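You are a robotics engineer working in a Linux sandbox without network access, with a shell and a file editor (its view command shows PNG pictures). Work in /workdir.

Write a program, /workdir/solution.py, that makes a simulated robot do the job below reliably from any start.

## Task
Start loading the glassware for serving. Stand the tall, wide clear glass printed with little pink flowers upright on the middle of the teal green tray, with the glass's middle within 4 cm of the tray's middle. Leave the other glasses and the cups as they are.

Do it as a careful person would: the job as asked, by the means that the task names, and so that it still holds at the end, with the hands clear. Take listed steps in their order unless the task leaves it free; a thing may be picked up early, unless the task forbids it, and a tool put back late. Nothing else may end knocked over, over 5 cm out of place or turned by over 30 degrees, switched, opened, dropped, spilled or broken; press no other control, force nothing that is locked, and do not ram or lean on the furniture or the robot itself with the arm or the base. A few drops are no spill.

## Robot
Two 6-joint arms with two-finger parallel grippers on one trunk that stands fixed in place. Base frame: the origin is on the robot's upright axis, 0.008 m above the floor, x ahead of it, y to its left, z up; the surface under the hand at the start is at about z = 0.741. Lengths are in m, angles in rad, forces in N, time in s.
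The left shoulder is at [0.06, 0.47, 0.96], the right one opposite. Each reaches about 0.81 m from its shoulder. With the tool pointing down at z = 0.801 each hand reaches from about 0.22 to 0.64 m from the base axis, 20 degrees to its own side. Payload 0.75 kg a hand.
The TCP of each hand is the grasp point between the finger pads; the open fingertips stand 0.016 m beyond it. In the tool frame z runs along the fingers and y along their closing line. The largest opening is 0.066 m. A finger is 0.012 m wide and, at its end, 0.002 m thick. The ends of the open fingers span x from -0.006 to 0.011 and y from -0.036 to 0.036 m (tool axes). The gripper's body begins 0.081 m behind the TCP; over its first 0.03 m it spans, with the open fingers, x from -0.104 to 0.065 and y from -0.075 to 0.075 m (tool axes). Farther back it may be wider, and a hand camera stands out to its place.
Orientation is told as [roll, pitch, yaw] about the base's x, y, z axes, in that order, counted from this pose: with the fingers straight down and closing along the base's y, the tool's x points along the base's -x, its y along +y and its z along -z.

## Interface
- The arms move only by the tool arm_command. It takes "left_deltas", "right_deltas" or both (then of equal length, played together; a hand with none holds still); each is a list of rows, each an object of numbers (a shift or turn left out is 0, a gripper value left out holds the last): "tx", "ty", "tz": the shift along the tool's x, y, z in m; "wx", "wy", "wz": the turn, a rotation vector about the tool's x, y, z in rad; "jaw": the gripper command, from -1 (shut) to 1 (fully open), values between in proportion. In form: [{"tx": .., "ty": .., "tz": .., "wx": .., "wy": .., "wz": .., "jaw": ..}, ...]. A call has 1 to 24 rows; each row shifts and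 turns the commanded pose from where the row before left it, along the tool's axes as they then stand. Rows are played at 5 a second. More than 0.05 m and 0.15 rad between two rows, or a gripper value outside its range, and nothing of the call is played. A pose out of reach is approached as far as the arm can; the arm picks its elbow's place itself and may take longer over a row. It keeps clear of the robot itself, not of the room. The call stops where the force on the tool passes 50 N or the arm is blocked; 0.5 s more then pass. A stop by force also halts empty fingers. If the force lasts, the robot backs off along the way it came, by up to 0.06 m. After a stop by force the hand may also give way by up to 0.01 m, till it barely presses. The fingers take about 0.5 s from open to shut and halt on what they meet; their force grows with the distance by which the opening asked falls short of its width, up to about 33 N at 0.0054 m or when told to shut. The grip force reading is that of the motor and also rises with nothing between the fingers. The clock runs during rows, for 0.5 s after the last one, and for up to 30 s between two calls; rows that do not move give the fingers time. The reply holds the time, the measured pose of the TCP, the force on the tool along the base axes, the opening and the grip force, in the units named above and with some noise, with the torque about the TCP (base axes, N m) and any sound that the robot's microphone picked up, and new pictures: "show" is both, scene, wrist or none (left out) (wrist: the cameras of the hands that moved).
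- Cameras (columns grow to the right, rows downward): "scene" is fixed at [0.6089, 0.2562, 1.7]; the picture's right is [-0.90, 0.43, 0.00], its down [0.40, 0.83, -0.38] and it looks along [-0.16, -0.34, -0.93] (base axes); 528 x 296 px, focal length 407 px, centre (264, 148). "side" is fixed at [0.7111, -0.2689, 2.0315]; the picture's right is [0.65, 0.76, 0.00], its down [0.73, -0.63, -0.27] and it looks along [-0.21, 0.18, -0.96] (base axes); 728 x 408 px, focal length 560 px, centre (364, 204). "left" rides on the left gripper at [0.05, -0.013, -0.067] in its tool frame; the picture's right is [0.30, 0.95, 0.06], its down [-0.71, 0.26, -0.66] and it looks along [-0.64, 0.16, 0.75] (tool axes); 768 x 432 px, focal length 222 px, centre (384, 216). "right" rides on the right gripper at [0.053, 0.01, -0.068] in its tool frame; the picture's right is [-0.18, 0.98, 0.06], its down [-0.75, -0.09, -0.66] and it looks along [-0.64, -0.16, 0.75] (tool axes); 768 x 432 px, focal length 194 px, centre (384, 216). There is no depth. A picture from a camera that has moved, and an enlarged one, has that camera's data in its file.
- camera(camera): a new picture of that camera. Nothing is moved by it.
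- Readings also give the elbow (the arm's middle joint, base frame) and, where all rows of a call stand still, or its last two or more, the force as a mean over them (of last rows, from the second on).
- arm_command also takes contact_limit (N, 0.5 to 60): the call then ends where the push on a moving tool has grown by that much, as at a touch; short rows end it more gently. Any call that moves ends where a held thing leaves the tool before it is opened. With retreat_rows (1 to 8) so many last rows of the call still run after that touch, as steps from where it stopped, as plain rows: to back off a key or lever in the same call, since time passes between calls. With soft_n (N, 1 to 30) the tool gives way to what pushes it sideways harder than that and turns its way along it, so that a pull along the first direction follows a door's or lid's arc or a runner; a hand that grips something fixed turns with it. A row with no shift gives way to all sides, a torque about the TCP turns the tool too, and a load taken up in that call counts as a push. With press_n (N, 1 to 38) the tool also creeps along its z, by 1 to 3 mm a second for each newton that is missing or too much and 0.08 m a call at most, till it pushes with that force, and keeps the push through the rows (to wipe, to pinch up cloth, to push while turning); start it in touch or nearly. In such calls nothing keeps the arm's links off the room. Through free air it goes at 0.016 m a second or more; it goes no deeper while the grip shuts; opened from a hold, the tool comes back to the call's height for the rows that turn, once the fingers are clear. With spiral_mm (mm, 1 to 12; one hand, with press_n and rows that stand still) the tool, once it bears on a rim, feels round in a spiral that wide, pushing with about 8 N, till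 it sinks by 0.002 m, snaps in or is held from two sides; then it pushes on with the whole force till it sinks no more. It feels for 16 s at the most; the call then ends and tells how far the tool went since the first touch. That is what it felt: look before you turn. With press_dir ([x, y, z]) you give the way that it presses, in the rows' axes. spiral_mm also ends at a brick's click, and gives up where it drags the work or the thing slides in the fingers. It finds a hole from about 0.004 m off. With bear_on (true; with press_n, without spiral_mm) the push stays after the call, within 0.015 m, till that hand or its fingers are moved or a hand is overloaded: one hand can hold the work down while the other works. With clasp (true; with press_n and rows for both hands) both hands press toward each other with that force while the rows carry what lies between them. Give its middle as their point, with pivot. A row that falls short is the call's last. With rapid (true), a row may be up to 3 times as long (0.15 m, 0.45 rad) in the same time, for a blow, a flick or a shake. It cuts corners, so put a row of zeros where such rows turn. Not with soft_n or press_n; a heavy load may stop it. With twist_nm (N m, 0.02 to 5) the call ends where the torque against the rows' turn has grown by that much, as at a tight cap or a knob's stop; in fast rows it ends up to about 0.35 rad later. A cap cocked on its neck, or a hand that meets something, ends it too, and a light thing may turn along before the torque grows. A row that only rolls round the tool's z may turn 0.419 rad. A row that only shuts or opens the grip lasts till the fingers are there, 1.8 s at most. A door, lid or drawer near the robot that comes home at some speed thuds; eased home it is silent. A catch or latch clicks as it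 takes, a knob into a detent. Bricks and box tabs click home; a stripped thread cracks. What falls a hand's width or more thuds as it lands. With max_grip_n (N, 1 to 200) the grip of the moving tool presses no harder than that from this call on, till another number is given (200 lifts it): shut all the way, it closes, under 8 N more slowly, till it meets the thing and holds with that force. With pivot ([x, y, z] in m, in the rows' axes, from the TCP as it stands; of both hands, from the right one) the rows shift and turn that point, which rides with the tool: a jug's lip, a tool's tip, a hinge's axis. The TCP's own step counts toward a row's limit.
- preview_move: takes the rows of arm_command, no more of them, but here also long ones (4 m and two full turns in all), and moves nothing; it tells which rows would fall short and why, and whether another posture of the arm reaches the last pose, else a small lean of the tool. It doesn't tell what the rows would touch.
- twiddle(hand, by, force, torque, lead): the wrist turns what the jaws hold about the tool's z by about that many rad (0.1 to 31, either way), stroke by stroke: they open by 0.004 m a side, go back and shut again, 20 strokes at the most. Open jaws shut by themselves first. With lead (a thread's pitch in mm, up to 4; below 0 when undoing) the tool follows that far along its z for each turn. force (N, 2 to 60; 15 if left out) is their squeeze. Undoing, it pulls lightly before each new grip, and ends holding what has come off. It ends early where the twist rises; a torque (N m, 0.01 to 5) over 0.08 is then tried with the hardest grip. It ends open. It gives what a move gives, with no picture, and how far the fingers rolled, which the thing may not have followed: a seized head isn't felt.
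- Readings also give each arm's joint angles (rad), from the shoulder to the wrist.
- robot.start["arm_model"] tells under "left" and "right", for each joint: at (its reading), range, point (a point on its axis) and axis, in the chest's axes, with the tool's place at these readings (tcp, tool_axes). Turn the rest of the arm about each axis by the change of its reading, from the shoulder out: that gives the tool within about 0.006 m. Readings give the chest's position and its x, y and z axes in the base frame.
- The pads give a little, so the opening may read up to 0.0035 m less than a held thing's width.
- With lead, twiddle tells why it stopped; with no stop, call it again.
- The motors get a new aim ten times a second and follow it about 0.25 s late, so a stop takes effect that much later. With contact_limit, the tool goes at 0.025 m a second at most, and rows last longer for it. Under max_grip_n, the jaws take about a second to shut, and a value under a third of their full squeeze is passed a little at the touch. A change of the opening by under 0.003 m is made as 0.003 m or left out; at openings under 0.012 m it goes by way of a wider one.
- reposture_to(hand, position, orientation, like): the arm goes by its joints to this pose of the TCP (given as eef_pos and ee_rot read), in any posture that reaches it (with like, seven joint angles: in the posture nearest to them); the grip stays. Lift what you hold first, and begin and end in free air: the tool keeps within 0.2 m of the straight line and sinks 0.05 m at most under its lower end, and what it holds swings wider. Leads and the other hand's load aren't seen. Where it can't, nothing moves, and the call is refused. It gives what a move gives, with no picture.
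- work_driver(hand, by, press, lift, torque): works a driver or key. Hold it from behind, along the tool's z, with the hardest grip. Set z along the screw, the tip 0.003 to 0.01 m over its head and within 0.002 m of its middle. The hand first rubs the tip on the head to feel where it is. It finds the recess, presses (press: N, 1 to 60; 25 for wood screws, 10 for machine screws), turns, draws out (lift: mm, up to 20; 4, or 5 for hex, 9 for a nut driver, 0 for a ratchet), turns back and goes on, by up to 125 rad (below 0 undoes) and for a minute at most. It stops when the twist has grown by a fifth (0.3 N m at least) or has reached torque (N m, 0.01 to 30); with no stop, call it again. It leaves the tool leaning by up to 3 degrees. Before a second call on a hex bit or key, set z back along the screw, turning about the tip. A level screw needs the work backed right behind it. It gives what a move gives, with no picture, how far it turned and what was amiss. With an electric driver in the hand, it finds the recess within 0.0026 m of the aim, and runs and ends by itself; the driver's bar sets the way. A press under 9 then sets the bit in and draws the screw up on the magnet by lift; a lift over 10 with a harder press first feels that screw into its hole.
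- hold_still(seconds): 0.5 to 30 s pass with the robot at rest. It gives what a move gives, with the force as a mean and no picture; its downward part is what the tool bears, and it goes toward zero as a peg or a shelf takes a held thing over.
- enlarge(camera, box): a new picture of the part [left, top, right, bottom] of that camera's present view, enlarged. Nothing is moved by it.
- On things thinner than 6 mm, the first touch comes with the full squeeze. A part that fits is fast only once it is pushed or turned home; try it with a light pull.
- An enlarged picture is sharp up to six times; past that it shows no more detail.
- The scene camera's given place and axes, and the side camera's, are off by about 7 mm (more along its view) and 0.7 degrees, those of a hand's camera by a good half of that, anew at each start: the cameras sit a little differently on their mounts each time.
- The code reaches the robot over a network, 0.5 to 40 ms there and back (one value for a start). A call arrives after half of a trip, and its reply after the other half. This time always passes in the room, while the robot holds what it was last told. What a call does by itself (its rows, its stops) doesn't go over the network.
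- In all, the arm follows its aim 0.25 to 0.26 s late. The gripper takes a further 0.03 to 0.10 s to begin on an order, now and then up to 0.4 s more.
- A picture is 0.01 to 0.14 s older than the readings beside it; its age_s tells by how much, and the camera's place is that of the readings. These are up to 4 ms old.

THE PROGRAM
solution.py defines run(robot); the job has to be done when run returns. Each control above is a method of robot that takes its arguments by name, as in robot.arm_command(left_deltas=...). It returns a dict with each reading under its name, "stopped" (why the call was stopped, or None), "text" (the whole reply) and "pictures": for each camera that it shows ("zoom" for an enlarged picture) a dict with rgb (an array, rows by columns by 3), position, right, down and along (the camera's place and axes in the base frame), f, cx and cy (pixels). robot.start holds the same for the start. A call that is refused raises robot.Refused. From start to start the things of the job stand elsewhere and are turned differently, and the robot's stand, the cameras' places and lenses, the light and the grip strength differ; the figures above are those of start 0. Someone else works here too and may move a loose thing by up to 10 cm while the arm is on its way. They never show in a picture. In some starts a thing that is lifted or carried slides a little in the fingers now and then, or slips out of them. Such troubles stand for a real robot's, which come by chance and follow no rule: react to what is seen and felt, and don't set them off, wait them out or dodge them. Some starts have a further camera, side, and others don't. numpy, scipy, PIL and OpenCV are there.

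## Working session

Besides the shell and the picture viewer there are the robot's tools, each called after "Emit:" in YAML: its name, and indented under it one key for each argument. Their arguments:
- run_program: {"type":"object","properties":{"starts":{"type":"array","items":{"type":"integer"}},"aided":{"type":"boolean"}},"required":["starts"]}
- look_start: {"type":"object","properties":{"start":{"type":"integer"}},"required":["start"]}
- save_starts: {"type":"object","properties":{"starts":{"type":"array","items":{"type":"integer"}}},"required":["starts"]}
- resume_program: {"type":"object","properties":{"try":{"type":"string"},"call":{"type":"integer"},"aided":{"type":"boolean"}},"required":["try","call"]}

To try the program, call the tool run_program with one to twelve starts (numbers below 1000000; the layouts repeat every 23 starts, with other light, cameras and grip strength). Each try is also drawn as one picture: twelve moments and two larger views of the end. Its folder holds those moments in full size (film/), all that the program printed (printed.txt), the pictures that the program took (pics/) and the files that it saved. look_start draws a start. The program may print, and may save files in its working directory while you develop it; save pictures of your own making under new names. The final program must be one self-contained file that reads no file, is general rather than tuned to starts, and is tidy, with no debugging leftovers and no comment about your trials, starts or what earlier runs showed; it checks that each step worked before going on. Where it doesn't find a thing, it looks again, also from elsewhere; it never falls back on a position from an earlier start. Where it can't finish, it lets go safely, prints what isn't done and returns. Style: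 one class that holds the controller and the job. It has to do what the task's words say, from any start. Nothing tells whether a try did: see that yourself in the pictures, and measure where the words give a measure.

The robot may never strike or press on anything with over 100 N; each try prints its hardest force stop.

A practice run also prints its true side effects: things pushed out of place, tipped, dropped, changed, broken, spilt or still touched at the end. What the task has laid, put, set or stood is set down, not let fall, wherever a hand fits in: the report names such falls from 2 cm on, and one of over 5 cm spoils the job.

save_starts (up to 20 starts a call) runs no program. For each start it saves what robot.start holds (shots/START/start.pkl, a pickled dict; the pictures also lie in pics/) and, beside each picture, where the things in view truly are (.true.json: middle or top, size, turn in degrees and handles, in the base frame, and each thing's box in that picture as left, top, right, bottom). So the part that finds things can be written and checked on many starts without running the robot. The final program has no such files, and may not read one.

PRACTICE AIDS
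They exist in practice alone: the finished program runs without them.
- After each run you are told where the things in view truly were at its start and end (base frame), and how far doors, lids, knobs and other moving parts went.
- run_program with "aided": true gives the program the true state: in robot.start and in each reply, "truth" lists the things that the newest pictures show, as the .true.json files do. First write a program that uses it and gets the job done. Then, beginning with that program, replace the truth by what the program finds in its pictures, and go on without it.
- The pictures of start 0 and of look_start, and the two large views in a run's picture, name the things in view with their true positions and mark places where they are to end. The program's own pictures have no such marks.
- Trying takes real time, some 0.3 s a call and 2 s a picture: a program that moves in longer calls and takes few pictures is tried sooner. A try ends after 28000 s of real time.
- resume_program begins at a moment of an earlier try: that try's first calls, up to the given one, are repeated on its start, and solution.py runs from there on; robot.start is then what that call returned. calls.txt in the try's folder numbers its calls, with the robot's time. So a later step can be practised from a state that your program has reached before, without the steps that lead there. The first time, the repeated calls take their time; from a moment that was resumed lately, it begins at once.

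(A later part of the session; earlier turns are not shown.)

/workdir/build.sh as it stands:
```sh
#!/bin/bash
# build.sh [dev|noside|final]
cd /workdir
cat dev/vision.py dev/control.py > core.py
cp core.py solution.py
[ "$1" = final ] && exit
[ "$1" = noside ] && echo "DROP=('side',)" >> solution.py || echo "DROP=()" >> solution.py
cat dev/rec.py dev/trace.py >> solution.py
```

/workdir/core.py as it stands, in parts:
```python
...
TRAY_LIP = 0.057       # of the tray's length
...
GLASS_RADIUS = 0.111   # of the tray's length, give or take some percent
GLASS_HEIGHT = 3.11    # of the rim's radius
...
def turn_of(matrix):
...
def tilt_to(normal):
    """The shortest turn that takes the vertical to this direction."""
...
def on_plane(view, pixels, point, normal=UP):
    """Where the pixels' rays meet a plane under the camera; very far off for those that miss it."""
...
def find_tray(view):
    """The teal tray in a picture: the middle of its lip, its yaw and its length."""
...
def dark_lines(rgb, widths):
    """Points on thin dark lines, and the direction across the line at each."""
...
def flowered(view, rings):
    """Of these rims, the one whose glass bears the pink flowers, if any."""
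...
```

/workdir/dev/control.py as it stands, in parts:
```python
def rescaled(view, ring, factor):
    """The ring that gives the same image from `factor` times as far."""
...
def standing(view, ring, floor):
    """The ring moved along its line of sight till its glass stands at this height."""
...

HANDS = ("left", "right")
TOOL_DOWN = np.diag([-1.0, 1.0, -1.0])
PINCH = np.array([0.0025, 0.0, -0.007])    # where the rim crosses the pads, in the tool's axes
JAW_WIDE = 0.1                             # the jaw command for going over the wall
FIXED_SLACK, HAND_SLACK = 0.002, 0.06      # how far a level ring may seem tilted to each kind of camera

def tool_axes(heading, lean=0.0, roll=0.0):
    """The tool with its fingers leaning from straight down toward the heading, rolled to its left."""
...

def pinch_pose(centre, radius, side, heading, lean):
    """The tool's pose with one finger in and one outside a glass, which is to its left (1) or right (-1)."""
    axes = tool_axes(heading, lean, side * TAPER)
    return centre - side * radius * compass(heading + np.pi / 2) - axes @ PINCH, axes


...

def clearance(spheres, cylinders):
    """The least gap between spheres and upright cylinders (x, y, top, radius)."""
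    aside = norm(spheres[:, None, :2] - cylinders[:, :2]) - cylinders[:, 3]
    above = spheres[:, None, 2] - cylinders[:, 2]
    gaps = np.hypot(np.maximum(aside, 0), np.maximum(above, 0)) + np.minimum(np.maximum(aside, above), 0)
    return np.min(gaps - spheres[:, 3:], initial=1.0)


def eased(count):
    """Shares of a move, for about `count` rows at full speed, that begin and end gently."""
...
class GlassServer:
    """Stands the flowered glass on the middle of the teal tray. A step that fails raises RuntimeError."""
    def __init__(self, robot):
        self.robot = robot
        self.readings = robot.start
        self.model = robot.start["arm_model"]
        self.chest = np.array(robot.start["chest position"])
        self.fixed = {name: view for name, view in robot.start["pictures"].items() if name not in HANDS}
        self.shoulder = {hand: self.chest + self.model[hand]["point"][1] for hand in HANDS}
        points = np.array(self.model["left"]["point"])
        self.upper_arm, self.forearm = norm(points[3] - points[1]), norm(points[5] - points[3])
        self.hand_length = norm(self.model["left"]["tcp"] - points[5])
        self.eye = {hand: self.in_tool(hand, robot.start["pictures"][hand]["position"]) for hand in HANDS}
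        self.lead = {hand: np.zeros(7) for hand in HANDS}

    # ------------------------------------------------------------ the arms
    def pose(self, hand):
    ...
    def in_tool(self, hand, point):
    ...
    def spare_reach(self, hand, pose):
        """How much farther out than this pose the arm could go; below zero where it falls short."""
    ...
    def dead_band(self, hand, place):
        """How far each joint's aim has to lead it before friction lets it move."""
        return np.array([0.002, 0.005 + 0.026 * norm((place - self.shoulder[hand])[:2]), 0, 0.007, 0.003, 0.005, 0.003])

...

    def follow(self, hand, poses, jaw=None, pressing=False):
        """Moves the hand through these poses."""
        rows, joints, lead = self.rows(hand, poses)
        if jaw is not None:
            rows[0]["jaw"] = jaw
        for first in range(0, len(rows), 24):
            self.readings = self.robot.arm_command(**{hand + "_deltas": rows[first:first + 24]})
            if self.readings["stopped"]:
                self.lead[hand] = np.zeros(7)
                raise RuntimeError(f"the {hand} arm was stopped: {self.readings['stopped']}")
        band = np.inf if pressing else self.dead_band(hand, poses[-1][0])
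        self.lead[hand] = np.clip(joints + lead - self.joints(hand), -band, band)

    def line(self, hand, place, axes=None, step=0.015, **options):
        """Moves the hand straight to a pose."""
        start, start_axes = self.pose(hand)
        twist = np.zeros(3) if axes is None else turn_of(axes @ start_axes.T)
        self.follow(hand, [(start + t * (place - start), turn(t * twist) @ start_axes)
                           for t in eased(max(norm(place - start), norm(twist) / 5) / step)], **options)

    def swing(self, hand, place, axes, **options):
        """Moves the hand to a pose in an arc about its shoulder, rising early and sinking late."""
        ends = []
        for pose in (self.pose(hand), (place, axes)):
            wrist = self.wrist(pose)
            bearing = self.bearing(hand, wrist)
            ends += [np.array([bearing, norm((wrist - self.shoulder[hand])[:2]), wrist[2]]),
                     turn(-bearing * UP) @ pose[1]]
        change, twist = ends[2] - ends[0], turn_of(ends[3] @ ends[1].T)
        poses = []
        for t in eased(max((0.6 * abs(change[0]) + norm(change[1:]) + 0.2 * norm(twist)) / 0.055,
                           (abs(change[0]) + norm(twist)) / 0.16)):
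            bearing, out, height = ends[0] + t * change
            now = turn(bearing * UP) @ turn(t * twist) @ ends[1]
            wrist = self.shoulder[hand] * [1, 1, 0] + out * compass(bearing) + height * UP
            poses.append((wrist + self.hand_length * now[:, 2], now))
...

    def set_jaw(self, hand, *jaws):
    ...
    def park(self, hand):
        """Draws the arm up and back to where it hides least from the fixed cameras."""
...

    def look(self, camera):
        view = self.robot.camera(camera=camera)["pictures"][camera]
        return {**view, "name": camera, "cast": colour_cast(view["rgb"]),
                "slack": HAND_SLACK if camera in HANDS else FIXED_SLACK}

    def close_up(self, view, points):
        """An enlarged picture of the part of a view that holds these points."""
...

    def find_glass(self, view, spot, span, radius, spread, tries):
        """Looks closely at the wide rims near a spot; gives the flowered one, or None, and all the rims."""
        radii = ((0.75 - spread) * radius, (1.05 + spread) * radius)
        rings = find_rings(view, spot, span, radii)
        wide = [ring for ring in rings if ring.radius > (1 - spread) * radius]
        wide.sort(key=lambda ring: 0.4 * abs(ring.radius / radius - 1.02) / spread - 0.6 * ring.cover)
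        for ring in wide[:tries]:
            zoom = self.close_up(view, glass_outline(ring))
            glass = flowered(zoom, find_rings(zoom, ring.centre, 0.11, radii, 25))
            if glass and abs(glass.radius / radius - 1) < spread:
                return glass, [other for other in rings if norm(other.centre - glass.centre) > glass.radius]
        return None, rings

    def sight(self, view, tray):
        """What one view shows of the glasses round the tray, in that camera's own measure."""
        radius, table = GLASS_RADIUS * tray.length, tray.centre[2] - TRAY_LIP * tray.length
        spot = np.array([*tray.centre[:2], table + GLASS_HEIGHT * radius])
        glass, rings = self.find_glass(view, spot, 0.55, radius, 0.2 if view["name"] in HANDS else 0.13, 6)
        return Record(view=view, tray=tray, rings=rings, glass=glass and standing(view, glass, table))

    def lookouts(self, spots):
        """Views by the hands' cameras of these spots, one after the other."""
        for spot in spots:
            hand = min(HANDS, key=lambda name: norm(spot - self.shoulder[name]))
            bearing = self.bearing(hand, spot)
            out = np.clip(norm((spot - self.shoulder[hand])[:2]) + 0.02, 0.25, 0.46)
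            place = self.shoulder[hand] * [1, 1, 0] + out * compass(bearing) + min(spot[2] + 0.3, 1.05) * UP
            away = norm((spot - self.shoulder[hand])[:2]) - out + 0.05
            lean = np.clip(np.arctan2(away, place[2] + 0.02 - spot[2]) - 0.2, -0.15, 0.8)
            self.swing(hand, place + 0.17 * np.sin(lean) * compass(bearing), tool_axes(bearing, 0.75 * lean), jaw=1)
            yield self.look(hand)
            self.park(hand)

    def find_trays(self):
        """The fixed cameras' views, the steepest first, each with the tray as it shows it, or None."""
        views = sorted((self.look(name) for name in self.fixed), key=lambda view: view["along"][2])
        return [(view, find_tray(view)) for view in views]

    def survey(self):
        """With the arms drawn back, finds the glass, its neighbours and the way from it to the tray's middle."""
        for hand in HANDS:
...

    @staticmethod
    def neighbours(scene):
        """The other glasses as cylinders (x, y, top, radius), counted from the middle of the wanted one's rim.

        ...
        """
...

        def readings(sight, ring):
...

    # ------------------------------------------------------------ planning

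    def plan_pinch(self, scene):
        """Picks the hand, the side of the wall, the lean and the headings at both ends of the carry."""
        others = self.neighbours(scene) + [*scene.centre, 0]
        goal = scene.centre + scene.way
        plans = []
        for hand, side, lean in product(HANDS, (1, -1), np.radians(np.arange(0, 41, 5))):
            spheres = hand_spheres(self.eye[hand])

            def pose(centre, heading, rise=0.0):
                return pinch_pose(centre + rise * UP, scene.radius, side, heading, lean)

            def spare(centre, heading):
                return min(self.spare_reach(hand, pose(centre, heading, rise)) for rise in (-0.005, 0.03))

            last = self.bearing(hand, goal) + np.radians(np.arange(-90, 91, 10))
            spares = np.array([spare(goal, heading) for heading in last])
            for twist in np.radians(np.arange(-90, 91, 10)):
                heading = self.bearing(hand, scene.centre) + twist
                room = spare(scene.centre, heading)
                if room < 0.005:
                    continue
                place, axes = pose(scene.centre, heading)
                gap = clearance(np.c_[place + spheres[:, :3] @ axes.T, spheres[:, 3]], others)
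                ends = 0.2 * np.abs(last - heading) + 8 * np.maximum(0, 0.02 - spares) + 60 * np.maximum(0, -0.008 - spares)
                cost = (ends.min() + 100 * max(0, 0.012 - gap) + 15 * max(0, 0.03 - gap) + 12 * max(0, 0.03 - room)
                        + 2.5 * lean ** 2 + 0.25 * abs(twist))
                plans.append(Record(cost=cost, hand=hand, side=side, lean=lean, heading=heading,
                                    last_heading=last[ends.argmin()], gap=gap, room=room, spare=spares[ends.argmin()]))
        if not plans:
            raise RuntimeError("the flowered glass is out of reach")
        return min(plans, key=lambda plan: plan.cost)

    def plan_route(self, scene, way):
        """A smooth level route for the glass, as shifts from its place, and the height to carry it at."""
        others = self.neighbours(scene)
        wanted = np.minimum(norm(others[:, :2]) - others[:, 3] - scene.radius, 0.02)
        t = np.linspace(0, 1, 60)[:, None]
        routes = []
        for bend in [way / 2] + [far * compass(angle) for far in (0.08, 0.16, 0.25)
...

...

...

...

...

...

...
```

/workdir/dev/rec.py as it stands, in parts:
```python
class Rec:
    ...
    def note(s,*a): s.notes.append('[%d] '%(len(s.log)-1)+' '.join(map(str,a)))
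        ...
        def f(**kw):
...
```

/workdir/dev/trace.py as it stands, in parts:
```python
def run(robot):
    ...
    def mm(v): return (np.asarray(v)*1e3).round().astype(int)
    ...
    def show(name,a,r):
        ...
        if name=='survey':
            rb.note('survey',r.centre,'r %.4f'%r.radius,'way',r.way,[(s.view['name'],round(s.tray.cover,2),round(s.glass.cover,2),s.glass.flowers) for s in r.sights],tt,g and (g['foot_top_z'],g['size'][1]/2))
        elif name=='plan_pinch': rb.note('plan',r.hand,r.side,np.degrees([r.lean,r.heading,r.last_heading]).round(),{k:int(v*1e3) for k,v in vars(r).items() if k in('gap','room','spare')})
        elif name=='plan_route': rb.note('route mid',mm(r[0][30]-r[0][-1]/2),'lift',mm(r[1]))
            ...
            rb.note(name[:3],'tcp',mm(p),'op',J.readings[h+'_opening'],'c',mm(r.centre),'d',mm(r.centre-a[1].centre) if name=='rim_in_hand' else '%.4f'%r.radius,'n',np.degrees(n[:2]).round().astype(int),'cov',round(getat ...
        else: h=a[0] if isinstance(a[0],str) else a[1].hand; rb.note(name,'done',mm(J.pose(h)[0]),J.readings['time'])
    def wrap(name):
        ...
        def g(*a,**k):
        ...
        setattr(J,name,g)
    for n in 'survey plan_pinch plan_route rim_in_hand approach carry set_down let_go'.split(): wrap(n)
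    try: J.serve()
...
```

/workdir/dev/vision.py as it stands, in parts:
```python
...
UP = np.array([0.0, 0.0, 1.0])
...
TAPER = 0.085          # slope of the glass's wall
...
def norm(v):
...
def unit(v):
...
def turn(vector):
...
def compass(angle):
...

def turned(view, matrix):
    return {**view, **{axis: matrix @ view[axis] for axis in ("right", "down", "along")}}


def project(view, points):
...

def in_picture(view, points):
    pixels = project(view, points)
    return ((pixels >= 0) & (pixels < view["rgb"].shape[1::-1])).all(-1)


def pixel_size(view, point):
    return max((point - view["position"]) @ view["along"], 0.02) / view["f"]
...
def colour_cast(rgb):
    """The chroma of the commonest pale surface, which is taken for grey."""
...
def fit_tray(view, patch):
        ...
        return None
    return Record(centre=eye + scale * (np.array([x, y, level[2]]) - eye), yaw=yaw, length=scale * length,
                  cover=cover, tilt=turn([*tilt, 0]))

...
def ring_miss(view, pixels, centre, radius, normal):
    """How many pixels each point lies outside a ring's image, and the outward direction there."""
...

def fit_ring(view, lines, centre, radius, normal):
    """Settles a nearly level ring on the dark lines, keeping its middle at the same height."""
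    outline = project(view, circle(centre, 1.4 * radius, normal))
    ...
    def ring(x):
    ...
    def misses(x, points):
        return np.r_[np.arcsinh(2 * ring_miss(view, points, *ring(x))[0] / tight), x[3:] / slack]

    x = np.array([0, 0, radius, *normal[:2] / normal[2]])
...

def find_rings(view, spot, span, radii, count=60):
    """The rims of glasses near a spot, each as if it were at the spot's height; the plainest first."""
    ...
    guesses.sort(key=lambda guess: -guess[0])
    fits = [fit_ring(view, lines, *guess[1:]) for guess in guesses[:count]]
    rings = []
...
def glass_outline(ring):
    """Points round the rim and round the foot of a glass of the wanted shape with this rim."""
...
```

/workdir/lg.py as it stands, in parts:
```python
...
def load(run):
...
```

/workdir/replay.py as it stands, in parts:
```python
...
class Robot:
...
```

View /workdir/v/a.png

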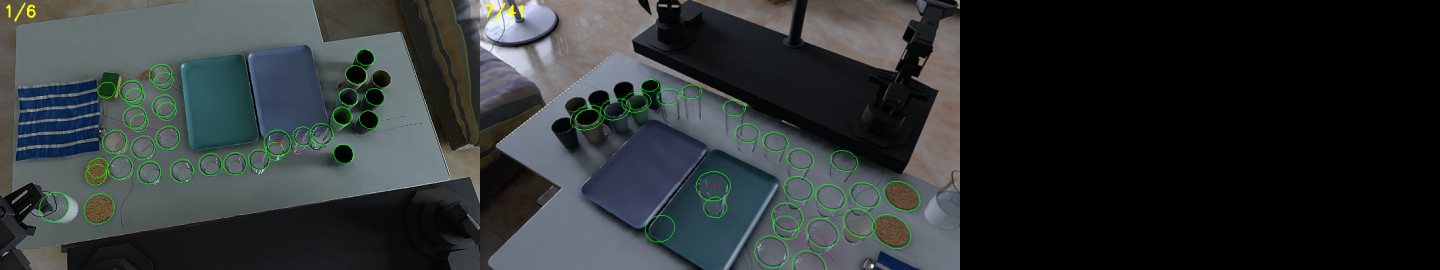

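```bash
cd /workdir && cp dev/vision.py dev/vision_v1.py && cp dev/control.py dev/control_v1.py && python3 - <<'E'
import re
s=open('dev/vision.py').read()
s='''"""Stands the glass with the pink flowers upright on the middle of the teal tray.

The glass is wider than the gripper opens, so it is pinched by its wall, one finger inside and one outside. The fixed
cameras find the tray and the rims. The hand's camera guides the fingers and watches the glass while it is carried.
"""
'''+s
s=s.replace('''def fit_ring(view, lines, centre, radius, normal):
    """Settles a nearly level ring on the dark lines, keeping its middle at the same height."""''','''def fit_ring(view, lines, centre, radius, normal, rule=None):
    """Settles a nearly level ring on the dark lines, at the same height; a rule of the ring is to come out zero."""''')
s=s.replace('''        return np.r_[np.arcsinh(2 * ring_miss(view, points, *ring(x))[0] / tight), x[3:] / slack]
''','''        return np.r_[np.arcsinh(2 * ring_miss(view, points, *ring(x))[0] / tight), x[3:] / slack,
                     rule(*ring(x)) if rule else 0]
''')
s=s.replace('''def find_rings(view, spot, span, radii, count=60):''','''def find_rings(view, spot, span, radii, count=60, rule=None):''')
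s=s.replace('''fit_ring(view, lines, *guess[1:]) for''','''fit_ring(view, lines, *guess[1:], rule) for''')
s=s.replace('''def in_picture(view, points):
    pixels = project(view, points)
    return ((pixels >= 0) & (pixels < view["rgb"].shape[1::-1])).all(-1)


''','')
s=s.replace('''def turned(view, matrix):
    return {**view, **{axis: matrix @ view[axis] for axis in ("right", "down", "along")}}
''','''def turned(view, matrix, position=None):
    """The same picture with its camera turned, and set elsewhere if a position is given."""
    return {**view, **{axis: matrix @ view[axis] for axis in ("right", "down", "along")},
            "position": view["position"] if position is None else position}
''')
s=s.replace('''length=scale * length,
                  cover=cover, tilt=turn([*tilt, 0]))''','''length=scale * length, cover=cover)''')
s=s.rstrip('\n')+'\n'
open('dev/vision.py','w').write(s)

c=open('dev/control.py').read()
c=c.replace('''PINCH = np.array([0.0025, 0.0, -0.007])    # where the rim crosses the pads, in the tool's axes
JAW_WIDE = 0.1                             # the jaw command for going over the wall
''','''TIP = np.array([0.0035, 0.0, 0.016])       # midway between the fingertips, in the tool's axes
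JAW_WIDE = 0.2                             # the jaw command for going over the wall
''')
c=c[:c.index('def pinch_pose')]+'''def pinch_pose(centre, radius, side, heading, lean, depth):
    """The tool's pose with its fingers `depth` down the wall of a glass, which is to its left (1) or right (-1)."""
    axes = tool_axes(heading, lean, side * TAPER)
    below = depth / 2 * np.cos(lean)
    wall = centre - below * UP - side * (radius - TAPER * below - 0.001) * compass(heading + np.pi / 2)
    return wall - axes @ (TIP - [0, 0, depth / 2]), axes


def finger_edges(opening):
    """The outline of the fingers' ends as their camera sees it: short strokes in the tool's axes."""
    far, near = TIP + [-0.005, opening / 2, 0], TIP + [0.005, opening / 2, 0]
    edges = (np.linspace(far + [-0.0055, 0, -0.035], far, 13), np.linspace(far, near, 5),
             np.linspace(near + [0, 0.002, 0], near + [0.007, 0.008, -0.025], 13))
    return np.vstack([np.stack([edge[:-1], edge[1:]], 1) * [1, side, 1] for edge in edges for side in (-1, 1)])


def true_eye(view, opening):
    """Where a hand's camera must sit to show the fingers as this view does; all in the tool's axes."""
    grey = np.log(view["rgb"].astype(np.float32).mean(2) + 10)
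    slopes = [ndimage.gaussian_filter(grey, 1.2, order=order) for order in ((0, 1), (1, 0))]
    offset = np.zeros(3)
    for span, count in ((0.011, 23), (0.0015, 11)):
        offsets = offset + np.array(list(product(np.linspace(-span, span, count), repeat=3)))
        ends = project(view, finger_edges(opening) - offsets[:, None, None])
        along = unit(ends[:, :, 1] - ends[:, :, 0])
        gx, gy = (ndimage.map_coordinates(slope, ends.mean(2).T[::-1], order=1).T for slope in slopes)
        contrast = np.tanh(8 * np.abs(gx * along[..., 1] - gy * along[..., 0])).mean(1)
        offset = offsets[np.argmax(contrast - 300 * norm(offsets) ** 2)]
    return view["position"] + offset


def hang(axes, rim):
    """From the TCP to the middle of the held glass's foot, but level with its lowest edge."""
    foot = np.split(glass_outline(rim), 2)[1] @ axes.T
    return np.array([*foot[:, :2].mean(0), foot[:, 2].min()])


def hand_spheres(eye):
    """The gripper as spheres (x, y, z, radius) in the tool's axes."""
    spheres = [(*(eye + [0.005, 0, -0.007]), 0.013), (-0.08, 0, -0.11, 0.035)]
    spheres += [(0, y, -0.1, 0.032) for y in (-0.05, 0, 0.05)]
    for side in (-1, 1):
        spheres += [(0.003, side * 0.021, 0.011, 0.006), (0.003, side * 0.022, -0.01, 0.011),
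                    (0.003, side * 0.025, -0.03, 0.016), (0.02, side * 0.03, -0.052, 0.014),
                    (-0.014, side * 0.03, -0.052, 0.014)]
    return np.array(spheres)


'''+c[c.index('def clearance'):]
c=c.replace('''        self.eye = {hand: self.in_tool(hand, robot.start["pictures"][hand]["position"]) for hand in HANDS}
        self.lead = {hand: np.zeros(7) for hand in HANDS}
''','''        self.eye = {hand: self.find_eye(hand, robot.start["pictures"][hand]) for hand in HANDS}
        self.lead = {hand: np.zeros(7) for hand in HANDS}
        self.left_at = None
''')
c=c.replace('[0.002, 0.005 + 0.026 * norm','[0.002, 0.008 + 0.022 * norm')
c=c[:c.index('    def follow(')]+'''    def follow(self, hand, poses, jaw=None, pressing=False):
        """Moves the hand through these poses; only when pressing may it stay behind."""
        before = self.joints(hand)
        rows, joints, lead = self.rows(hand, poses)
        if jaw is not None:
            rows[0]["jaw"] = jaw
        for first in range(0, len(rows), 24):
            self.readings = self.robot.arm_command(**{hand + "_deltas": rows[first:first + 24]})
            if self.readings["stopped"]:
                self.lead[hand] = np.zeros(7)
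                raise RuntimeError(f"the {hand} arm was {self.readings['stopped']}")
        after, band = self.joints(hand), self.dead_band(hand, poses[-1][0])
        self.lead[hand] = joints + lead - after
        if not pressing:
            # A joint that has followed its aim rests at the edge of its dead band.
            followed = (np.sign(lead) * (after - before) > 0.004) & (np.abs(lead) > 0.9 * band)
            self.lead[hand] = np.where(followed, lead, np.clip(self.lead[hand], -band, band))
            if norm(self.pose(hand)[0] - poses[-1][0]) > 0.04:
                raise RuntimeError(f"the {hand} hand didn't get where it was sent")

'''+c[c.index('    def line('):]
c=c.replace('in an arc about its shoulder, rising early and sinking late."""','in an arc about its shoulder."""')
c=c[:c.index('    def look(')]+'''    def find_eye(self, hand, view):
        view = turned(view, self.pose(hand)[1].T, self.in_tool(hand, view["position"]))
        return true_eye(view, self.readings[hand + "_opening"])

    def look(self, camera):
        reply = self.robot.camera(camera=camera)
        self.readings = {**self.readings, **reply}
        view = reply["pictures"][camera]
        view = {**view, "name": camera, "cast": colour_cast(view["rgb"]), "slack": FIXED_SLACK}
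        if camera in HANDS:
            place, axes = self.pose(camera)
            view.update(position=place + axes @ self.eye[camera], slack=HAND_SLACK)
        return view

'''+c[c.index('    def close_up('):]
open('dev/control.py','w').write(c)
E
python3 -c "
import lg; L=lg.load('009_start2'); print([ (n,list(r)) for n,k,r in L[5:8]])"
```

```text
[('camera', ['stopped', 'text', 'taken', 'truth', 'pictures']), ('camera', ['stopped', 'text', 'taken', 'truth', 'pictures']), ('enlarge', ['stopped', 'text', '6.00 times; it has an f, cx and cy of its own', 'truth', 'pictures'])]
```

```bash
cd /workdir && python3 - <<'E'
c=open('dev/control.py').read()
c=c.replace('''        reply = self.robot.camera(camera=camera)
        self.readings = {**self.readings, **reply}
        view = reply["pictures"][camera]
''','''        view = self.robot.camera(camera=camera)["pictures"][camera]
''')
neigh=c[c.index('    @staticmethod\n    def neighbours'):c.index('    # ------------------------------------------------------------ planning')]
c=c[:c.index('    def find_glass(')]+'''    def find_glass(self, view, spot, span, radius, spread, tries):
        """Looks closely at the wide rims near a spot; gives the flowered one, or None, and all the rims."""
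        radii = ((0.75 - spread) * radius, (1.05 + spread) * radius)
        rings = find_rings(view, spot, span, radii)
        rings.sort(key=lambda ring: 0.4 * abs(ring.radius / radius - 1) / spread - 0.6 * ring.cover)
        for ring in [ring for ring in rings if ring.radius > (1 - spread) * radius][:tries]:
            zoom = self.close_up(view, glass_outline(ring))
            glass = flowered(zoom, find_rings(zoom, ring.centre, 0.11, radii, 25))
            if glass and abs(glass.radius / radius - 1) < spread:
                return glass, rings
        return None, rings

    def sight(self, view, tray):
        """What one view shows of the glasses round the tray, in that camera's own measure."""
        radius, table = GLASS_RADIUS * tray.length, tray.centre[2] - TRAY_LIP * tray.length
        spot = np.array([*tray.centre[:2], table + GLASS_HEIGHT * radius])
        glass, rings = self.find_glass(view, spot, 0.55, radius, 0.2 if view["name"] in HANDS else 0.13, 4)
        if glass and view["name"] in HANDS:
            # The hand is some degrees off its readings; a standing rim tells where level is.
            view, eye = turned(view, tilt_to(glass.normal).T), view["position"]
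            glass = Record(**{**vars(glass), "normal": UP, "centre": eye + (glass.centre - eye) @ tilt_to(glass.normal)})
            rings = find_rings({**view, "slack": 0.02}, spot, 0.55, (0.55 * radius, 1.25 * radius))
        return Record(view=view, tray=tray, table=table, rings=rings, glass=glass and standing(view, glass, table))

    def lookouts(self, spots):
        """Views by the hands' cameras of these spots, one after the other."""
        for spot in spots:
            hand, other = sorted(HANDS, key=lambda name: norm(spot - self.shoulder[name]))
            self.park(other)
            bearing = self.bearing(hand, spot)
            out = np.clip(norm((spot - self.shoulder[hand])[:2]) + 0.02, 0.25, 0.46)
            place = self.shoulder[hand] * [1, 1, 0] + out * compass(bearing) + min(spot[2] + 0.3, 1.05) * UP
            away = norm((spot - self.shoulder[hand])[:2]) - out + 0.05
            lean = np.clip(np.arctan2(away, place[2] + 0.02 - spot[2]) - 0.2, -0.15, 0.8)
            self.swing(hand, place + 0.17 * np.sin(lean) * compass(bearing), tool_axes(bearing, 0.75 * lean), jaw=1)
            yield self.look(hand)

    def find_trays(self):
        """The fixed cameras' views, each with the tray as it shows it, or None."""
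        return [(view, find_tray(view)) for view in map(self.look, self.fixed)]

    def seek_tray(self):
        """Looks for the tray with the hands' cameras, round where the fixed ones look."""
        middle = np.mean([on_plane(view, [view["cx"], 1.2 * view["cy"]], 0.74 * UP) for view in self.fixed.values()], 0)
        for view in self.lookouts([middle, *(middle + 0.2 * compass([0, 2.1, 4.2]))]):
            tray = find_tray(view)
            if tray and tray.cover > 0.65:
                return tray
        raise RuntimeError("the teal tray isn't to be seen")

    def seek_glass(self, tray, guesses):
        """Looks for the flowered glass with the hands' cameras, first at the guesses, then round the tray."""
        table = tray.centre - TRAY_LIP * tray.length * UP
        toward = np.arctan2(-table[1], -table[0])
        spots = [np.array([*guess.centre[:2], table[2]]) for guess in guesses]
        for view in self.lookouts([*spots, *(table + 0.3 * compass(toward + np.array([0.5, -0.3, 1.2, -1.1]))), table]):
            sight = self.sight(view, tray)
            if sight.glass:
                return sight
        raise RuntimeError("no upright flowered glass is to be seen")

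    @staticmethod
    def pick_out(sights, centre, radius):
        """In the views that don't show the flowers, takes the rim of this size at this place for the glass's."""
        for sight in sights:
            rims = [standing(sight.view, ring, sight.table) for ring in sight.rings if ring.cover > 0.55]
            rims = [rim for rim in rims if norm(rim.centre - centre) < 0.05 and abs(rim.radius / radius - 1) < 0.1]
            sight.glass = sight.glass or max(rims, key=lambda rim: rim.cover, default=None)
        return [sight for sight in sights if sight.glass and norm(sight.glass.centre - centre) < 0.055]

    def survey(self):
        """With the arms drawn back, finds the glass, its neighbours and the way from it to the tray's middle."""
        for hand in HANDS:
            self.park(hand)
        seen = self.find_trays()
        tray = max((own for _, own in seen if own), key=lambda own: own.cover, default=None) or self.seek_tray()
        views = [self.sight(view, own or tray) for view, own in seen]
        known = max((sight.glass for sight in views if sight.glass), key=lambda rim: rim.flowers, default=self.left_at)
        sights = known and self.pick_out(views, known.centre, known.radius)
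        if not sights:
            close = self.seek_glass(tray, [ring for sight in views for ring in sight.rings[:1]][:1])
            sights = self.pick_out(views, close.glass.centre, close.glass.radius) or [close]
        sights.sort(key=lambda sight: unit(sight.glass.centre - sight.view["position"])[2])
        weights = [sight.tray.cover ** 4 * unit(sight.glass.centre - sight.view["position"])[2] ** 2
                   for sight in sights]
        return Record(sights=sights, tray=tray,
                      centre=np.average([sight.glass.centre for sight in sights], 0, weights),
                      radius=np.average([sight.glass.radius for sight in sights], 0, weights),
                      way=np.average([sight.tray.centre - sight.glass.centre for sight in sights], 0, weights)
                      * [1, 1, 0])

    def glass_moved(self, scene):
        """Whether a fixed camera now plainly shows the glass beside the place where it was."""
        for sight in scene.sights:
            if sight.view["name"] in self.fixed:
                was = sight.glass
                rings = find_rings(self.look(sight.view["name"]), was.centre, 0.05, (0.9 * was.radius, 1.1 * was.radius), 8)
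                if rings and rings[0].cover > 0.55:
                    return norm(rings[0].centre - was.centre) > 0.01
        return False

    def tray_shift(self, scene):
        """How far the fixed cameras now show the tray from where it was."""
        shifts = []
        for sight in scene.sights:
            tray = sight.view["name"] in self.fixed and find_tray(self.look(sight.view["name"]))
            if tray and tray.cover > 0.55 and abs(tray.length / sight.tray.length - 1) < 0.05:
                now = on_plane(sight.view, project(sight.view, tray.centre), sight.tray.centre)
                shifts.append(now - sight.tray.centre)
        return min(shifts, key=norm, default=np.zeros(3))

'''+neigh+'''    # ------------------------------------------------------------ planning

    def plan_pinch(self, scene):
        """Picks the hand, the side of the wall, the lean, the depth and the headings at both ends of the carry."""
        others = self.neighbours(scene) + [*scene.centre, 0]
        goal = scene.centre + scene.way
        twists = np.radians(np.arange(-90, 91, 10))
        plans = []
        for hand, side, lean, depth in product(HANDS, (1, -1), np.radians(np.arange(0, 41, 5)), (0.024, 0.03, 0.036)):
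            spheres = hand_spheres(self.eye[hand])

            def pose(centre, heading):
                return pinch_pose(centre, scene.radius, side, heading, lean, depth)

            def spare(centre, heading):
                place, axes = pose(centre, heading)
                return min(self.spare_reach(hand, (place + rise * UP, axes)) for rise in (-0.01, 0.05))

            last = self.bearing(hand, goal) + twists
            spares = np.array([spare(goal, heading) for heading in last])
            for twist in twists:
                heading = self.bearing(hand, scene.centre) + twist
                room = spare(scene.centre, heading)
                if room < 0.005:
                    continue
                place, axes = pose(scene.centre, heading)
                gap = clearance(np.c_[place + spheres[:, :3] @ axes.T, spheres[:, 3]], others)
                ends = 0.2 * np.abs(last - heading) + 8 * np.maximum(0, 0.01 - spares) + 60 * np.maximum(0, -0.02 - spares)
                cost = (ends.min() + 100 * max(0, 0.012 - gap) + 15 * max(0, 0.03 - gap) + 12 * max(0, 0.03 - room)
                        + 3 * lean ** 2 + 0.15 * abs(twist) - 30 * depth)
                plans.append(Record(cost=cost, hand=hand, side=side, lean=lean, depth=depth, heading=heading,
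                                    veer=last[ends.argmin()] - heading, gap=gap, room=room, spare=spares[ends.argmin()]))
        if not plans:
            raise RuntimeError("the flowered glass is out of reach")
        return min(plans, key=lambda plan: plan.cost)

    def plan_route(self, scene, way):
        """A smooth level route for the glass, as shifts from its place, and the height to carry it at."""
        others = self.neighbours(scene)
        wanted = np.minimum(norm(others[:, :2]) - others[:, 3] - scene.radius, 0.02)
        t = np.linspace(0, 1, 60)[:, None]
        routes = []
        for bend in [way / 2] + [far * compass(angle) for far in (0.08, 0.16, 0.25)
                                 for angle in np.radians(np.arange(0, 360, 15))]:
            route = 2 * t * (1 - t) * bend + t * t * way
            gaps = (norm(route[:, None, :2] - others[:, :2]) - others[:, 3] - scene.radius).min(0)
            cost = 20 * np.max(wanted - gaps, initial=0) + norm(np.diff(route, axis=0)).sum()
            routes.append((cost, route, others[gaps < np.minimum(wanted - 0.003, 0.008)]))
        _, route, in_the_way = min(routes, key=lambda entry: entry[0])
        over = np.max(in_the_way[:, 2] + GLASS_HEIGHT * scene.radius, initial=0)
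        return route, max(over, TRAY_LIP * scene.tray.length) + 0.024

    # ------------------------------------------------------------ taking the glass

    def rim_in_hand(self, hand, expected, pinched=False):
        """The rim as the hand's camera shows it now, near where it is expected; both in the tool's axes."""
        axes = self.pose(hand)[1]
        level = tilt_to(axes @ expected.normal).T
        axes = level @ axes
        eye, spot = axes @ self.eye[hand], axes @ expected.centre
        view = turned(self.look(hand), level, eye)

        def off_pads(centre, radius, normal):
            aside = (eye + (centre - eye) * expected.radius / radius) @ axes[:, 1]
            return (abs(aside) + 0.001 - expected.radius * norm(np.cross(normal, axes[:, 1]))) / 0.0003

        rule = off_pads if pinched else None
        rings = find_rings(view, spot, 0.035, (0.65 * expected.radius, 1.35 * expected.radius), 20, rule)
        rings += filter(None, [fit_ring(view, dark_lines(view["rgb"], (1.2, 2.5, 4)), spot, expected.radius, UP, rule)])
        rings = [rescaled(view, ring, expected.radius / ring.radius) for ring in rings]
        ring = max((ring for ring in rings if norm(ring.centre - spot) < 0.04 and ring.cover > 0.35),
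                   key=lambda ring: ring.cover - 4 * norm(ring.centre - spot), default=None)
        return ring and Record(centre=ring.centre @ axes, normal=ring.normal @ axes, radius=ring.radius, cover=ring.cover)

    def approach(self, scene, plan):
        """Brings the hand over the glass, and gives its rim as the hand's camera finds it, in the tool's axes."""
        self.park(*set(HANDS) - {plan.hand})
        place, axes = pinch_pose(scene.centre, scene.radius, plan.side, plan.heading, plan.lean, plan.depth)
        self.swing(plan.hand, place + axes @ [-0.01, 0, -0.1 - plan.depth], axes, jaw=JAW_WIDE)
        view = self.look(plan.hand)
        glass, _ = self.find_glass(view, scene.centre, 0.08, scene.radius, 0.3, 3)
        if not glass:
            raise RuntimeError("the hand's camera doesn't find the flowered glass where it stood")
        # Each view tells the rim's distance in radii, so the radius is what makes them meet.
        seen = [(view["position"], glass)] + [(sight.view["position"], sight.glass) for sight in scene.sights]
        eyes = np.array([eye for eye, _ in seen])
        sightlines = np.array([(ring.centre - eye) @ tilt_to(ring.normal) / ring.radius for eye, ring in seen])
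        spread = sightlines - sightlines.mean(0)
        met = -(spread * (eyes - eyes.mean(0))).sum() / max((spread ** 2).sum(), 1e-9)
        radius = np.average([met, scene.radius], weights=[(spread ** 2).sum() / 0.01 ** 2, 1 / 0.001 ** 2])
        if norm(eyes[0] + radius * sightlines[0] - scene.centre) > 0.04 or self.glass_moved(scene):
            raise RuntimeError("the flowered glass has been moved")
        glass = rescaled(view, glass, radius / glass.radius)
        return Record(centre=self.in_tool(plan.hand, glass.centre), normal=glass.normal @ self.pose(plan.hand)[1],
                      radius=radius)

    def straddle(self, plan, rim):
        """Guides the open fingers over the wall; gives the rim as last seen and how the readings are tilted."""
        hand, ups = plan.hand, []
        for back in (plan.depth + 0.045, plan.depth + 0.012, 0.01, 0.0, 0.0, 0.0, None):
            place, axes = self.pose(hand)
            ups.append(axes @ rim.normal)
            error = tilt_to(np.mean(ups[:3], 0))
            centre = place + error.T @ axes @ rim.centre
            aim, aim_axes = pinch_pose(centre, rim.radius, plan.side, plan.heading, plan.lean, plan.depth)
            if norm((aim - place) @ aim_axes * [1, 1.4, 0.8]) < (0.009 if back is None else 0.004):
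                return Record(hand=hand, rim=rim, error=error, trail=[])
            if back is None:
                raise RuntimeError("the fingers don't get to the glass's wall")
            inward = 0.004 * plan.side * (back > plan.depth)
            self.line(hand, aim + aim_axes @ [0, inward, -back], error @ aim_axes, step=0.008 + 0.12 * back)
            place, axes = self.pose(hand)
            axes = error.T @ axes
            expected = Record(centre=(centre - place) @ axes, normal=UP @ axes, radius=rim.radius)
            rim = self.rim_in_hand(hand, expected)
            if not rim or norm(rim.centre - expected.centre) > 0.012:
                raise RuntimeError("the glass's rim isn't where it was")

    def holding(self, hand):
        return 0.0008 < self.readings[hand + "_opening"] < 0.015

    def watch(self, grip):
        """Sees how the glass now hangs in the fingers."""
        if not self.holding(grip.hand):
            raise RuntimeError("the fingers haven't got the glass's wall")
        grip.rim = self.rim_in_hand(grip.hand, grip.rim, pinched=True) or grip.rim

    # ------------------------------------------------------------ carrying the glass

    def foot(self, grip):
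        place, axes = self.pose(grip.hand)
        return place + hang(grip.error.T @ axes, grip.rim)

    def hoist(self, grip, height):
        """Raises the glass till its foot is at this height, however far it slides in the fingers."""
        for _ in range(5):
            self.watch(grip)
            lack = height - self.foot(grip)[2]
            if lack < 0.006:
                return
            self.line(grip.hand, self.pose(grip.hand)[0] + lack * UP, step=0.01)
        raise RuntimeError("the glass doesn't come up")

    def carrying_pose(self, grip, foot, axes):
        """The pose that holds the glass's foot here; at the end of its reach the hand leans a little, or stays short."""
        outward = self.bearing(grip.hand, foot)
        for lean in np.radians(np.arange(0, 6.1, 0.5)):
            leaning = turn(lean * compass(outward - np.pi / 2)) @ axes
            place, read = foot - hang(leaning, grip.rim), grip.error @ leaning
            spare = min(self.spare_reach(grip.hand, (place + rise * UP, read)) for rise in (-0.055, 0.015))
            if spare >= 0:
                break
        return place + min(spare, 0) * compass(outward), read

    def convey(self, grip, route, veer=0.0):
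        """Carries the glass's foot along a level route, upright, and stops to look every hand's width."""
        lengths = np.r_[0, np.cumsum(norm(np.diff(route, axis=0)))]
        legs = int(lengths[-1] / 0.11) + 1
        for leg in range(legs):
            axes = grip.error.T @ self.pose(grip.hand)[1]
            tilt = turn_of(tilt_to(axes @ grip.rim.normal))
            righting = -unit(tilt) * max(0, norm(tilt) - 0.05)
            shares = np.r_[0, eased(max(lengths[-1] / legs / 0.022, (abs(veer) / legs + norm(righting)) / 0.08))]
            feet = np.stack([np.interp((leg + shares) / legs * lengths[-1], lengths, axis) for axis in route.T], 1)
            feet += (1 - shares[:, None]) * (self.foot(grip) - feet[0])
            grip.trail.append(self.foot(grip))
            self.follow(grip.hand, [self.carrying_pose(grip, foot, turn(t * veer / legs * UP) @ turn(t * righting) @ axes)
                                    for t, foot in zip(shares[1:], feet[1:])])
            self.hoist(grip, route[0, 2])

    def carry(self, scene, plan, grip):
        """Lifts the glass clear of the tray's lip and takes it over the tray's middle, where that is by then."""
        shift = self.tray_shift(scene)
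        shift *= norm(shift) > 0.02
        route, lift = self.plan_route(scene, scene.way + shift)
        route += grip.stood + lift * UP
        self.hoist(grip, route[0, 2])
        if grip.rim.centre[2] > TIP[2] - 0.008:
            raise RuntimeError("the glass has slid to the fingertips")
        self.convey(grip, route, plan.veer)
        shift = self.tray_shift(scene) - shift
        if norm(shift) > 0.025:
            self.convey(grip, np.array([route[-1], route[-1] + shift]))
        grip.trail.clear()

    def set_down(self, grip):
        """Lowers the glass till the arm no longer follows, then takes the push off it."""
        hand = grip.hand
        aim, axes = self.pose(hand)
        self.line(hand, aim - max(self.foot(grip)[2] - grip.stood[2] - 0.018, 0) * UP, step=0.008)
        aim[2] = self.pose(hand)[0][2]
        heights = []
        for _ in range(20):
            aim = aim - 0.004 * UP
            self.follow(hand, [(aim, axes)], pressing=True)
            heights.append(self.pose(hand)[0][2])
            if len(heights) > 2 and heights[-1] - aim[2] > 0.011 and heights[-3] - heights[-1] < 0.004:
                break
        else:
            raise RuntimeError("nothing bears the glass")
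        self.follow(hand, [(self.pose(hand)[0] + 0.0005 * UP, self.pose(hand)[1])])

    def let_go(self, hand):
        """Opens the fingers gently and draws them up out of the glass."""
        if self.readings[hand + "_opening"] < 0.015:
            self.set_jaw(hand, -0.75, -0.6, -0.45, -0.3, -0.1, JAW_WIDE, JAW_WIDE)
        place, axes = self.pose(hand)
        self.line(hand, place + 0.06 * unit(UP - 2 * axes[:, 2]), step=0.012)
        place, axes = self.pose(hand)
        self.line(hand, place - 0.06 * axes[:, 2], step=0.025)

    # ------------------------------------------------------------ the job

    def move_glass(self, scene):
        """Takes the glass to the tray's middle. If that fails on the way, it is stood back in its place."""
        plan = self.plan_pinch(scene)
        rim = self.approach(scene, plan)
        try:
            grip = self.straddle(plan, rim)
            self.set_jaw(plan.hand, -0.2, -0.5, -0.7, -0.85, -1)
            self.watch(grip)
            grip.stood = self.foot(grip)
            try:
                self.carry(scene, plan, grip)
            finally:
                if self.holding(plan.hand):
                    if grip.trail:
                        self.convey(grip, np.array([self.foot(grip), *grip.trail[::-1]]))
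                    self.set_down(grip)
                    self.left_at = Record(centre=scene.centre + (self.foot(grip) - grip.stood) * [1, 1, 0],
                                          radius=scene.radius)
        finally:
            self.let_go(plan.hand)

    def serve(self):
        for attempt in range(ATTEMPTS + 1):
            try:
                scene = self.survey()
                if norm(scene.way) < (0.027 if attempt < 3 else 0.035):
                    print(f"The flowered glass stands {100 * norm(scene.way):.1f} cm from the teal tray's middle.")
                    return
                if attempt < ATTEMPTS:
                    self.move_glass(scene)
            except (RuntimeError, self.robot.Refused) as trouble:
                print(f"Setback: {trouble}.")
        print("Not done: the flowered glass isn't seen standing on the middle of the teal tray.")


def run(robot):
    GlassServer(robot).serve()
'''
c=c.replace('HANDS = ("left", "right")\n','HANDS = ("left", "right")\nATTEMPTS = 3\n')
open('dev/control.py','w').write(c)
t=open('dev/trace.py').read()
t=t.replace("round(s.glass.cover,2),s.glass.flowers)","round(s.glass.cover,2),getattr(s.glass,'flowers',None))").replace("r.last_heading]","r.veer]").replace("('gap','room','spare')","('gap','room','spare','depth')")
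t=t.replace("else: h=a[0] if isinstance(a[0],str) else a[1].hand;","elif name in('tray_shift','glass_moved'): rb.note(name,mm(r))\n        else: h=a[0] if isinstance(a[0],str) else a[-1].hand;").replace("mm(J.pose(h)[0]),J.readings['time'])","mm(J.pose(h)[0]),J.readings['time'],mm(J.foot(a[-1])-a[-1].stood) if name!='let_go' else '')")
t=t.replace("carry set_down let_go'","carry set_down let_go tray_shift glass_moved'")
open('dev/trace.py','w').write(t)
E
./build.sh dev && cat > rp3.py <<'E'
import pickle,cv2,numpy as np,replay,time
from core import *
np.set_printoptions(precision=0,suppress=True)
D=pickle.load(open('v/rims.pkl','rb'))
for s in sorted({d['s'] for d in D}-{2}):
    rb=replay.Robot(f'009_start{s}'); t=time.time(); J=GlassServer(rb); prev=None
    for d in [d for d in D if d['s']==s]:
        rb.i=d['i']-1; J.readings=rb.L[d['i']-1][2]
        if d['op']>0.02: last=d; continue
        if prev is None:
            rb.i=last['i']-1; J.readings=rb.L[rb.i][2]; prev=J.rim_in_hand('left',last['res']); err=tilt_to(J.pose('left')[1]@prev.normal); print(s,'open',prev.centre*1e3)
            rb.i=d['i']-1; J.readings=rb.L[d['i']-1][2]; z0=None
        r=J.rim_in_hand('left',prev,True); g=d['truth'][0]
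        if not r: print('   none'); continue
        prev=r; grip=Record(hand='left',rim=r,error=err); f=J.foot(grip)
        if z0 is None: z0=f[2]-g['foot_top_z'][0]
        print('   ',r.centre*1e3,'cov %.2f'%r.cover,'tilt %.0f'%np.degrees(np.arccos((err.T@J.pose('left')[1]@r.normal)[2])),g['tilt'],'foot err %.0f'%((f[2]-z0-g['foot_top_z'][0])*1e3))
E
python3 rp3.py
```

```text
1 open [-1. 41. -8.]
    [ -1.  37. -11.] cov 0.63 tilt 7 1 foot err 0
    [ 5. 37. 10.] cov 0.58 tilt 4 4 foot err 2
4 open [  2. -39.   2.]
    [ -0. -37.   2.] cov 0.70 tilt 1 1 foot err 0
    [  3. -36.  16.] cov 0.67 tilt 4 3 foot err 1
    [  3. -36.  16.] cov 0.67 tilt 3 2 foot err -1
5 open [ 2. 45. -4.]
    [-0. 44. -0.] cov 0.65 tilt 3 2 foot err 0
    [-1. 43. -0.] cov 0.65 tilt 2 1 foot err -0
    [ 7. 43. 11.] cov 0.78 tilt 6 7 foot err 5
6 open [-3. 38. -4.]
    [ 0. 43. -5.] cov 0.52 tilt 2 1 foot err 0
    [ 2. 43. -4.] cov 0.55 tilt 2 2 foot err 2
    [ 2. 43. -5.] cov 0.73 tilt 4 4 foot err 5
7 open [  3.  48. -18.]
    [ -3.  43. -18.] cov 0.67 tilt 1 1 foot err 0
    [ -3.  42. -17.] cov 0.73 tilt 2 2 foot err 0
    [ -3.  43. -18.] cov 0.68 tilt 3 2 foot err -0
8 open [-1. 44. -9.]
    [ -2.  40. -10.] cov 0.67 tilt 4 4 foot err 0
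    [ -3.  40. -11.] cov 0.65 tilt 2 2 foot err 0
    [  6.  40. -17.] cov 0.52 tilt 7 38 foot err 36
9 open [ 1. 45. -3.]
    [-3. 41. -4.] cov 0.67 tilt 2 2 foot err 0
    [-2. 41. -3.] cov 0.70 tilt 1 1 foot err 0
    [-1. 41. -2.] cov 0.75 tilt 4 3 foot err 3
10 open [ -5. -37.  -4.]
    [  2. -38.  -4.] cov 0.77 tilt 2 1 foot err 0
    [  2. -37.  -4.] cov 0.87 tilt 3 4 foot err 3
    [  2. -37.   5.] cov 0.83 tilt 5 2 foot err 2
12 open [ 1. 45. -7.]
    [-1. 42. -6.] cov 0.57 tilt 0 1 foot err 0
    [-1. 42. -6.] cov 0.55 tilt 1 1 foot err -0
    [ 1. 43.  1.] cov 0.63 tilt 9 1 foot err -10
17 open [-4. 49. -1.]
    [ 2. 42. -5.] cov 0.60 tilt 2 2 foot err 0
    [ 6. 41. 17.] cov 0.68 tilt 13 4 foot err -4
    [ 7. 42. 11.] cov 0.67 tilt 4 5 foot err 4
18 open [ 6. 45.  2.]
    [ 2. 42.  4.] cov 0.63 tilt 1 1 foot err 0
    [ 1. 42.  4.] cov 0.63 tilt 1 1 foot err 2
    [ 4. 42. 10.] cov 0.68 tilt 6 4 foot err 10
```

```bash
cd /workdir && ./build.sh dev && python3 -c "import solution" && wc -l solution.py && ls runs | tail -3
```

```text
1062 solution.py
009_start7
009_start8
009_start9
```

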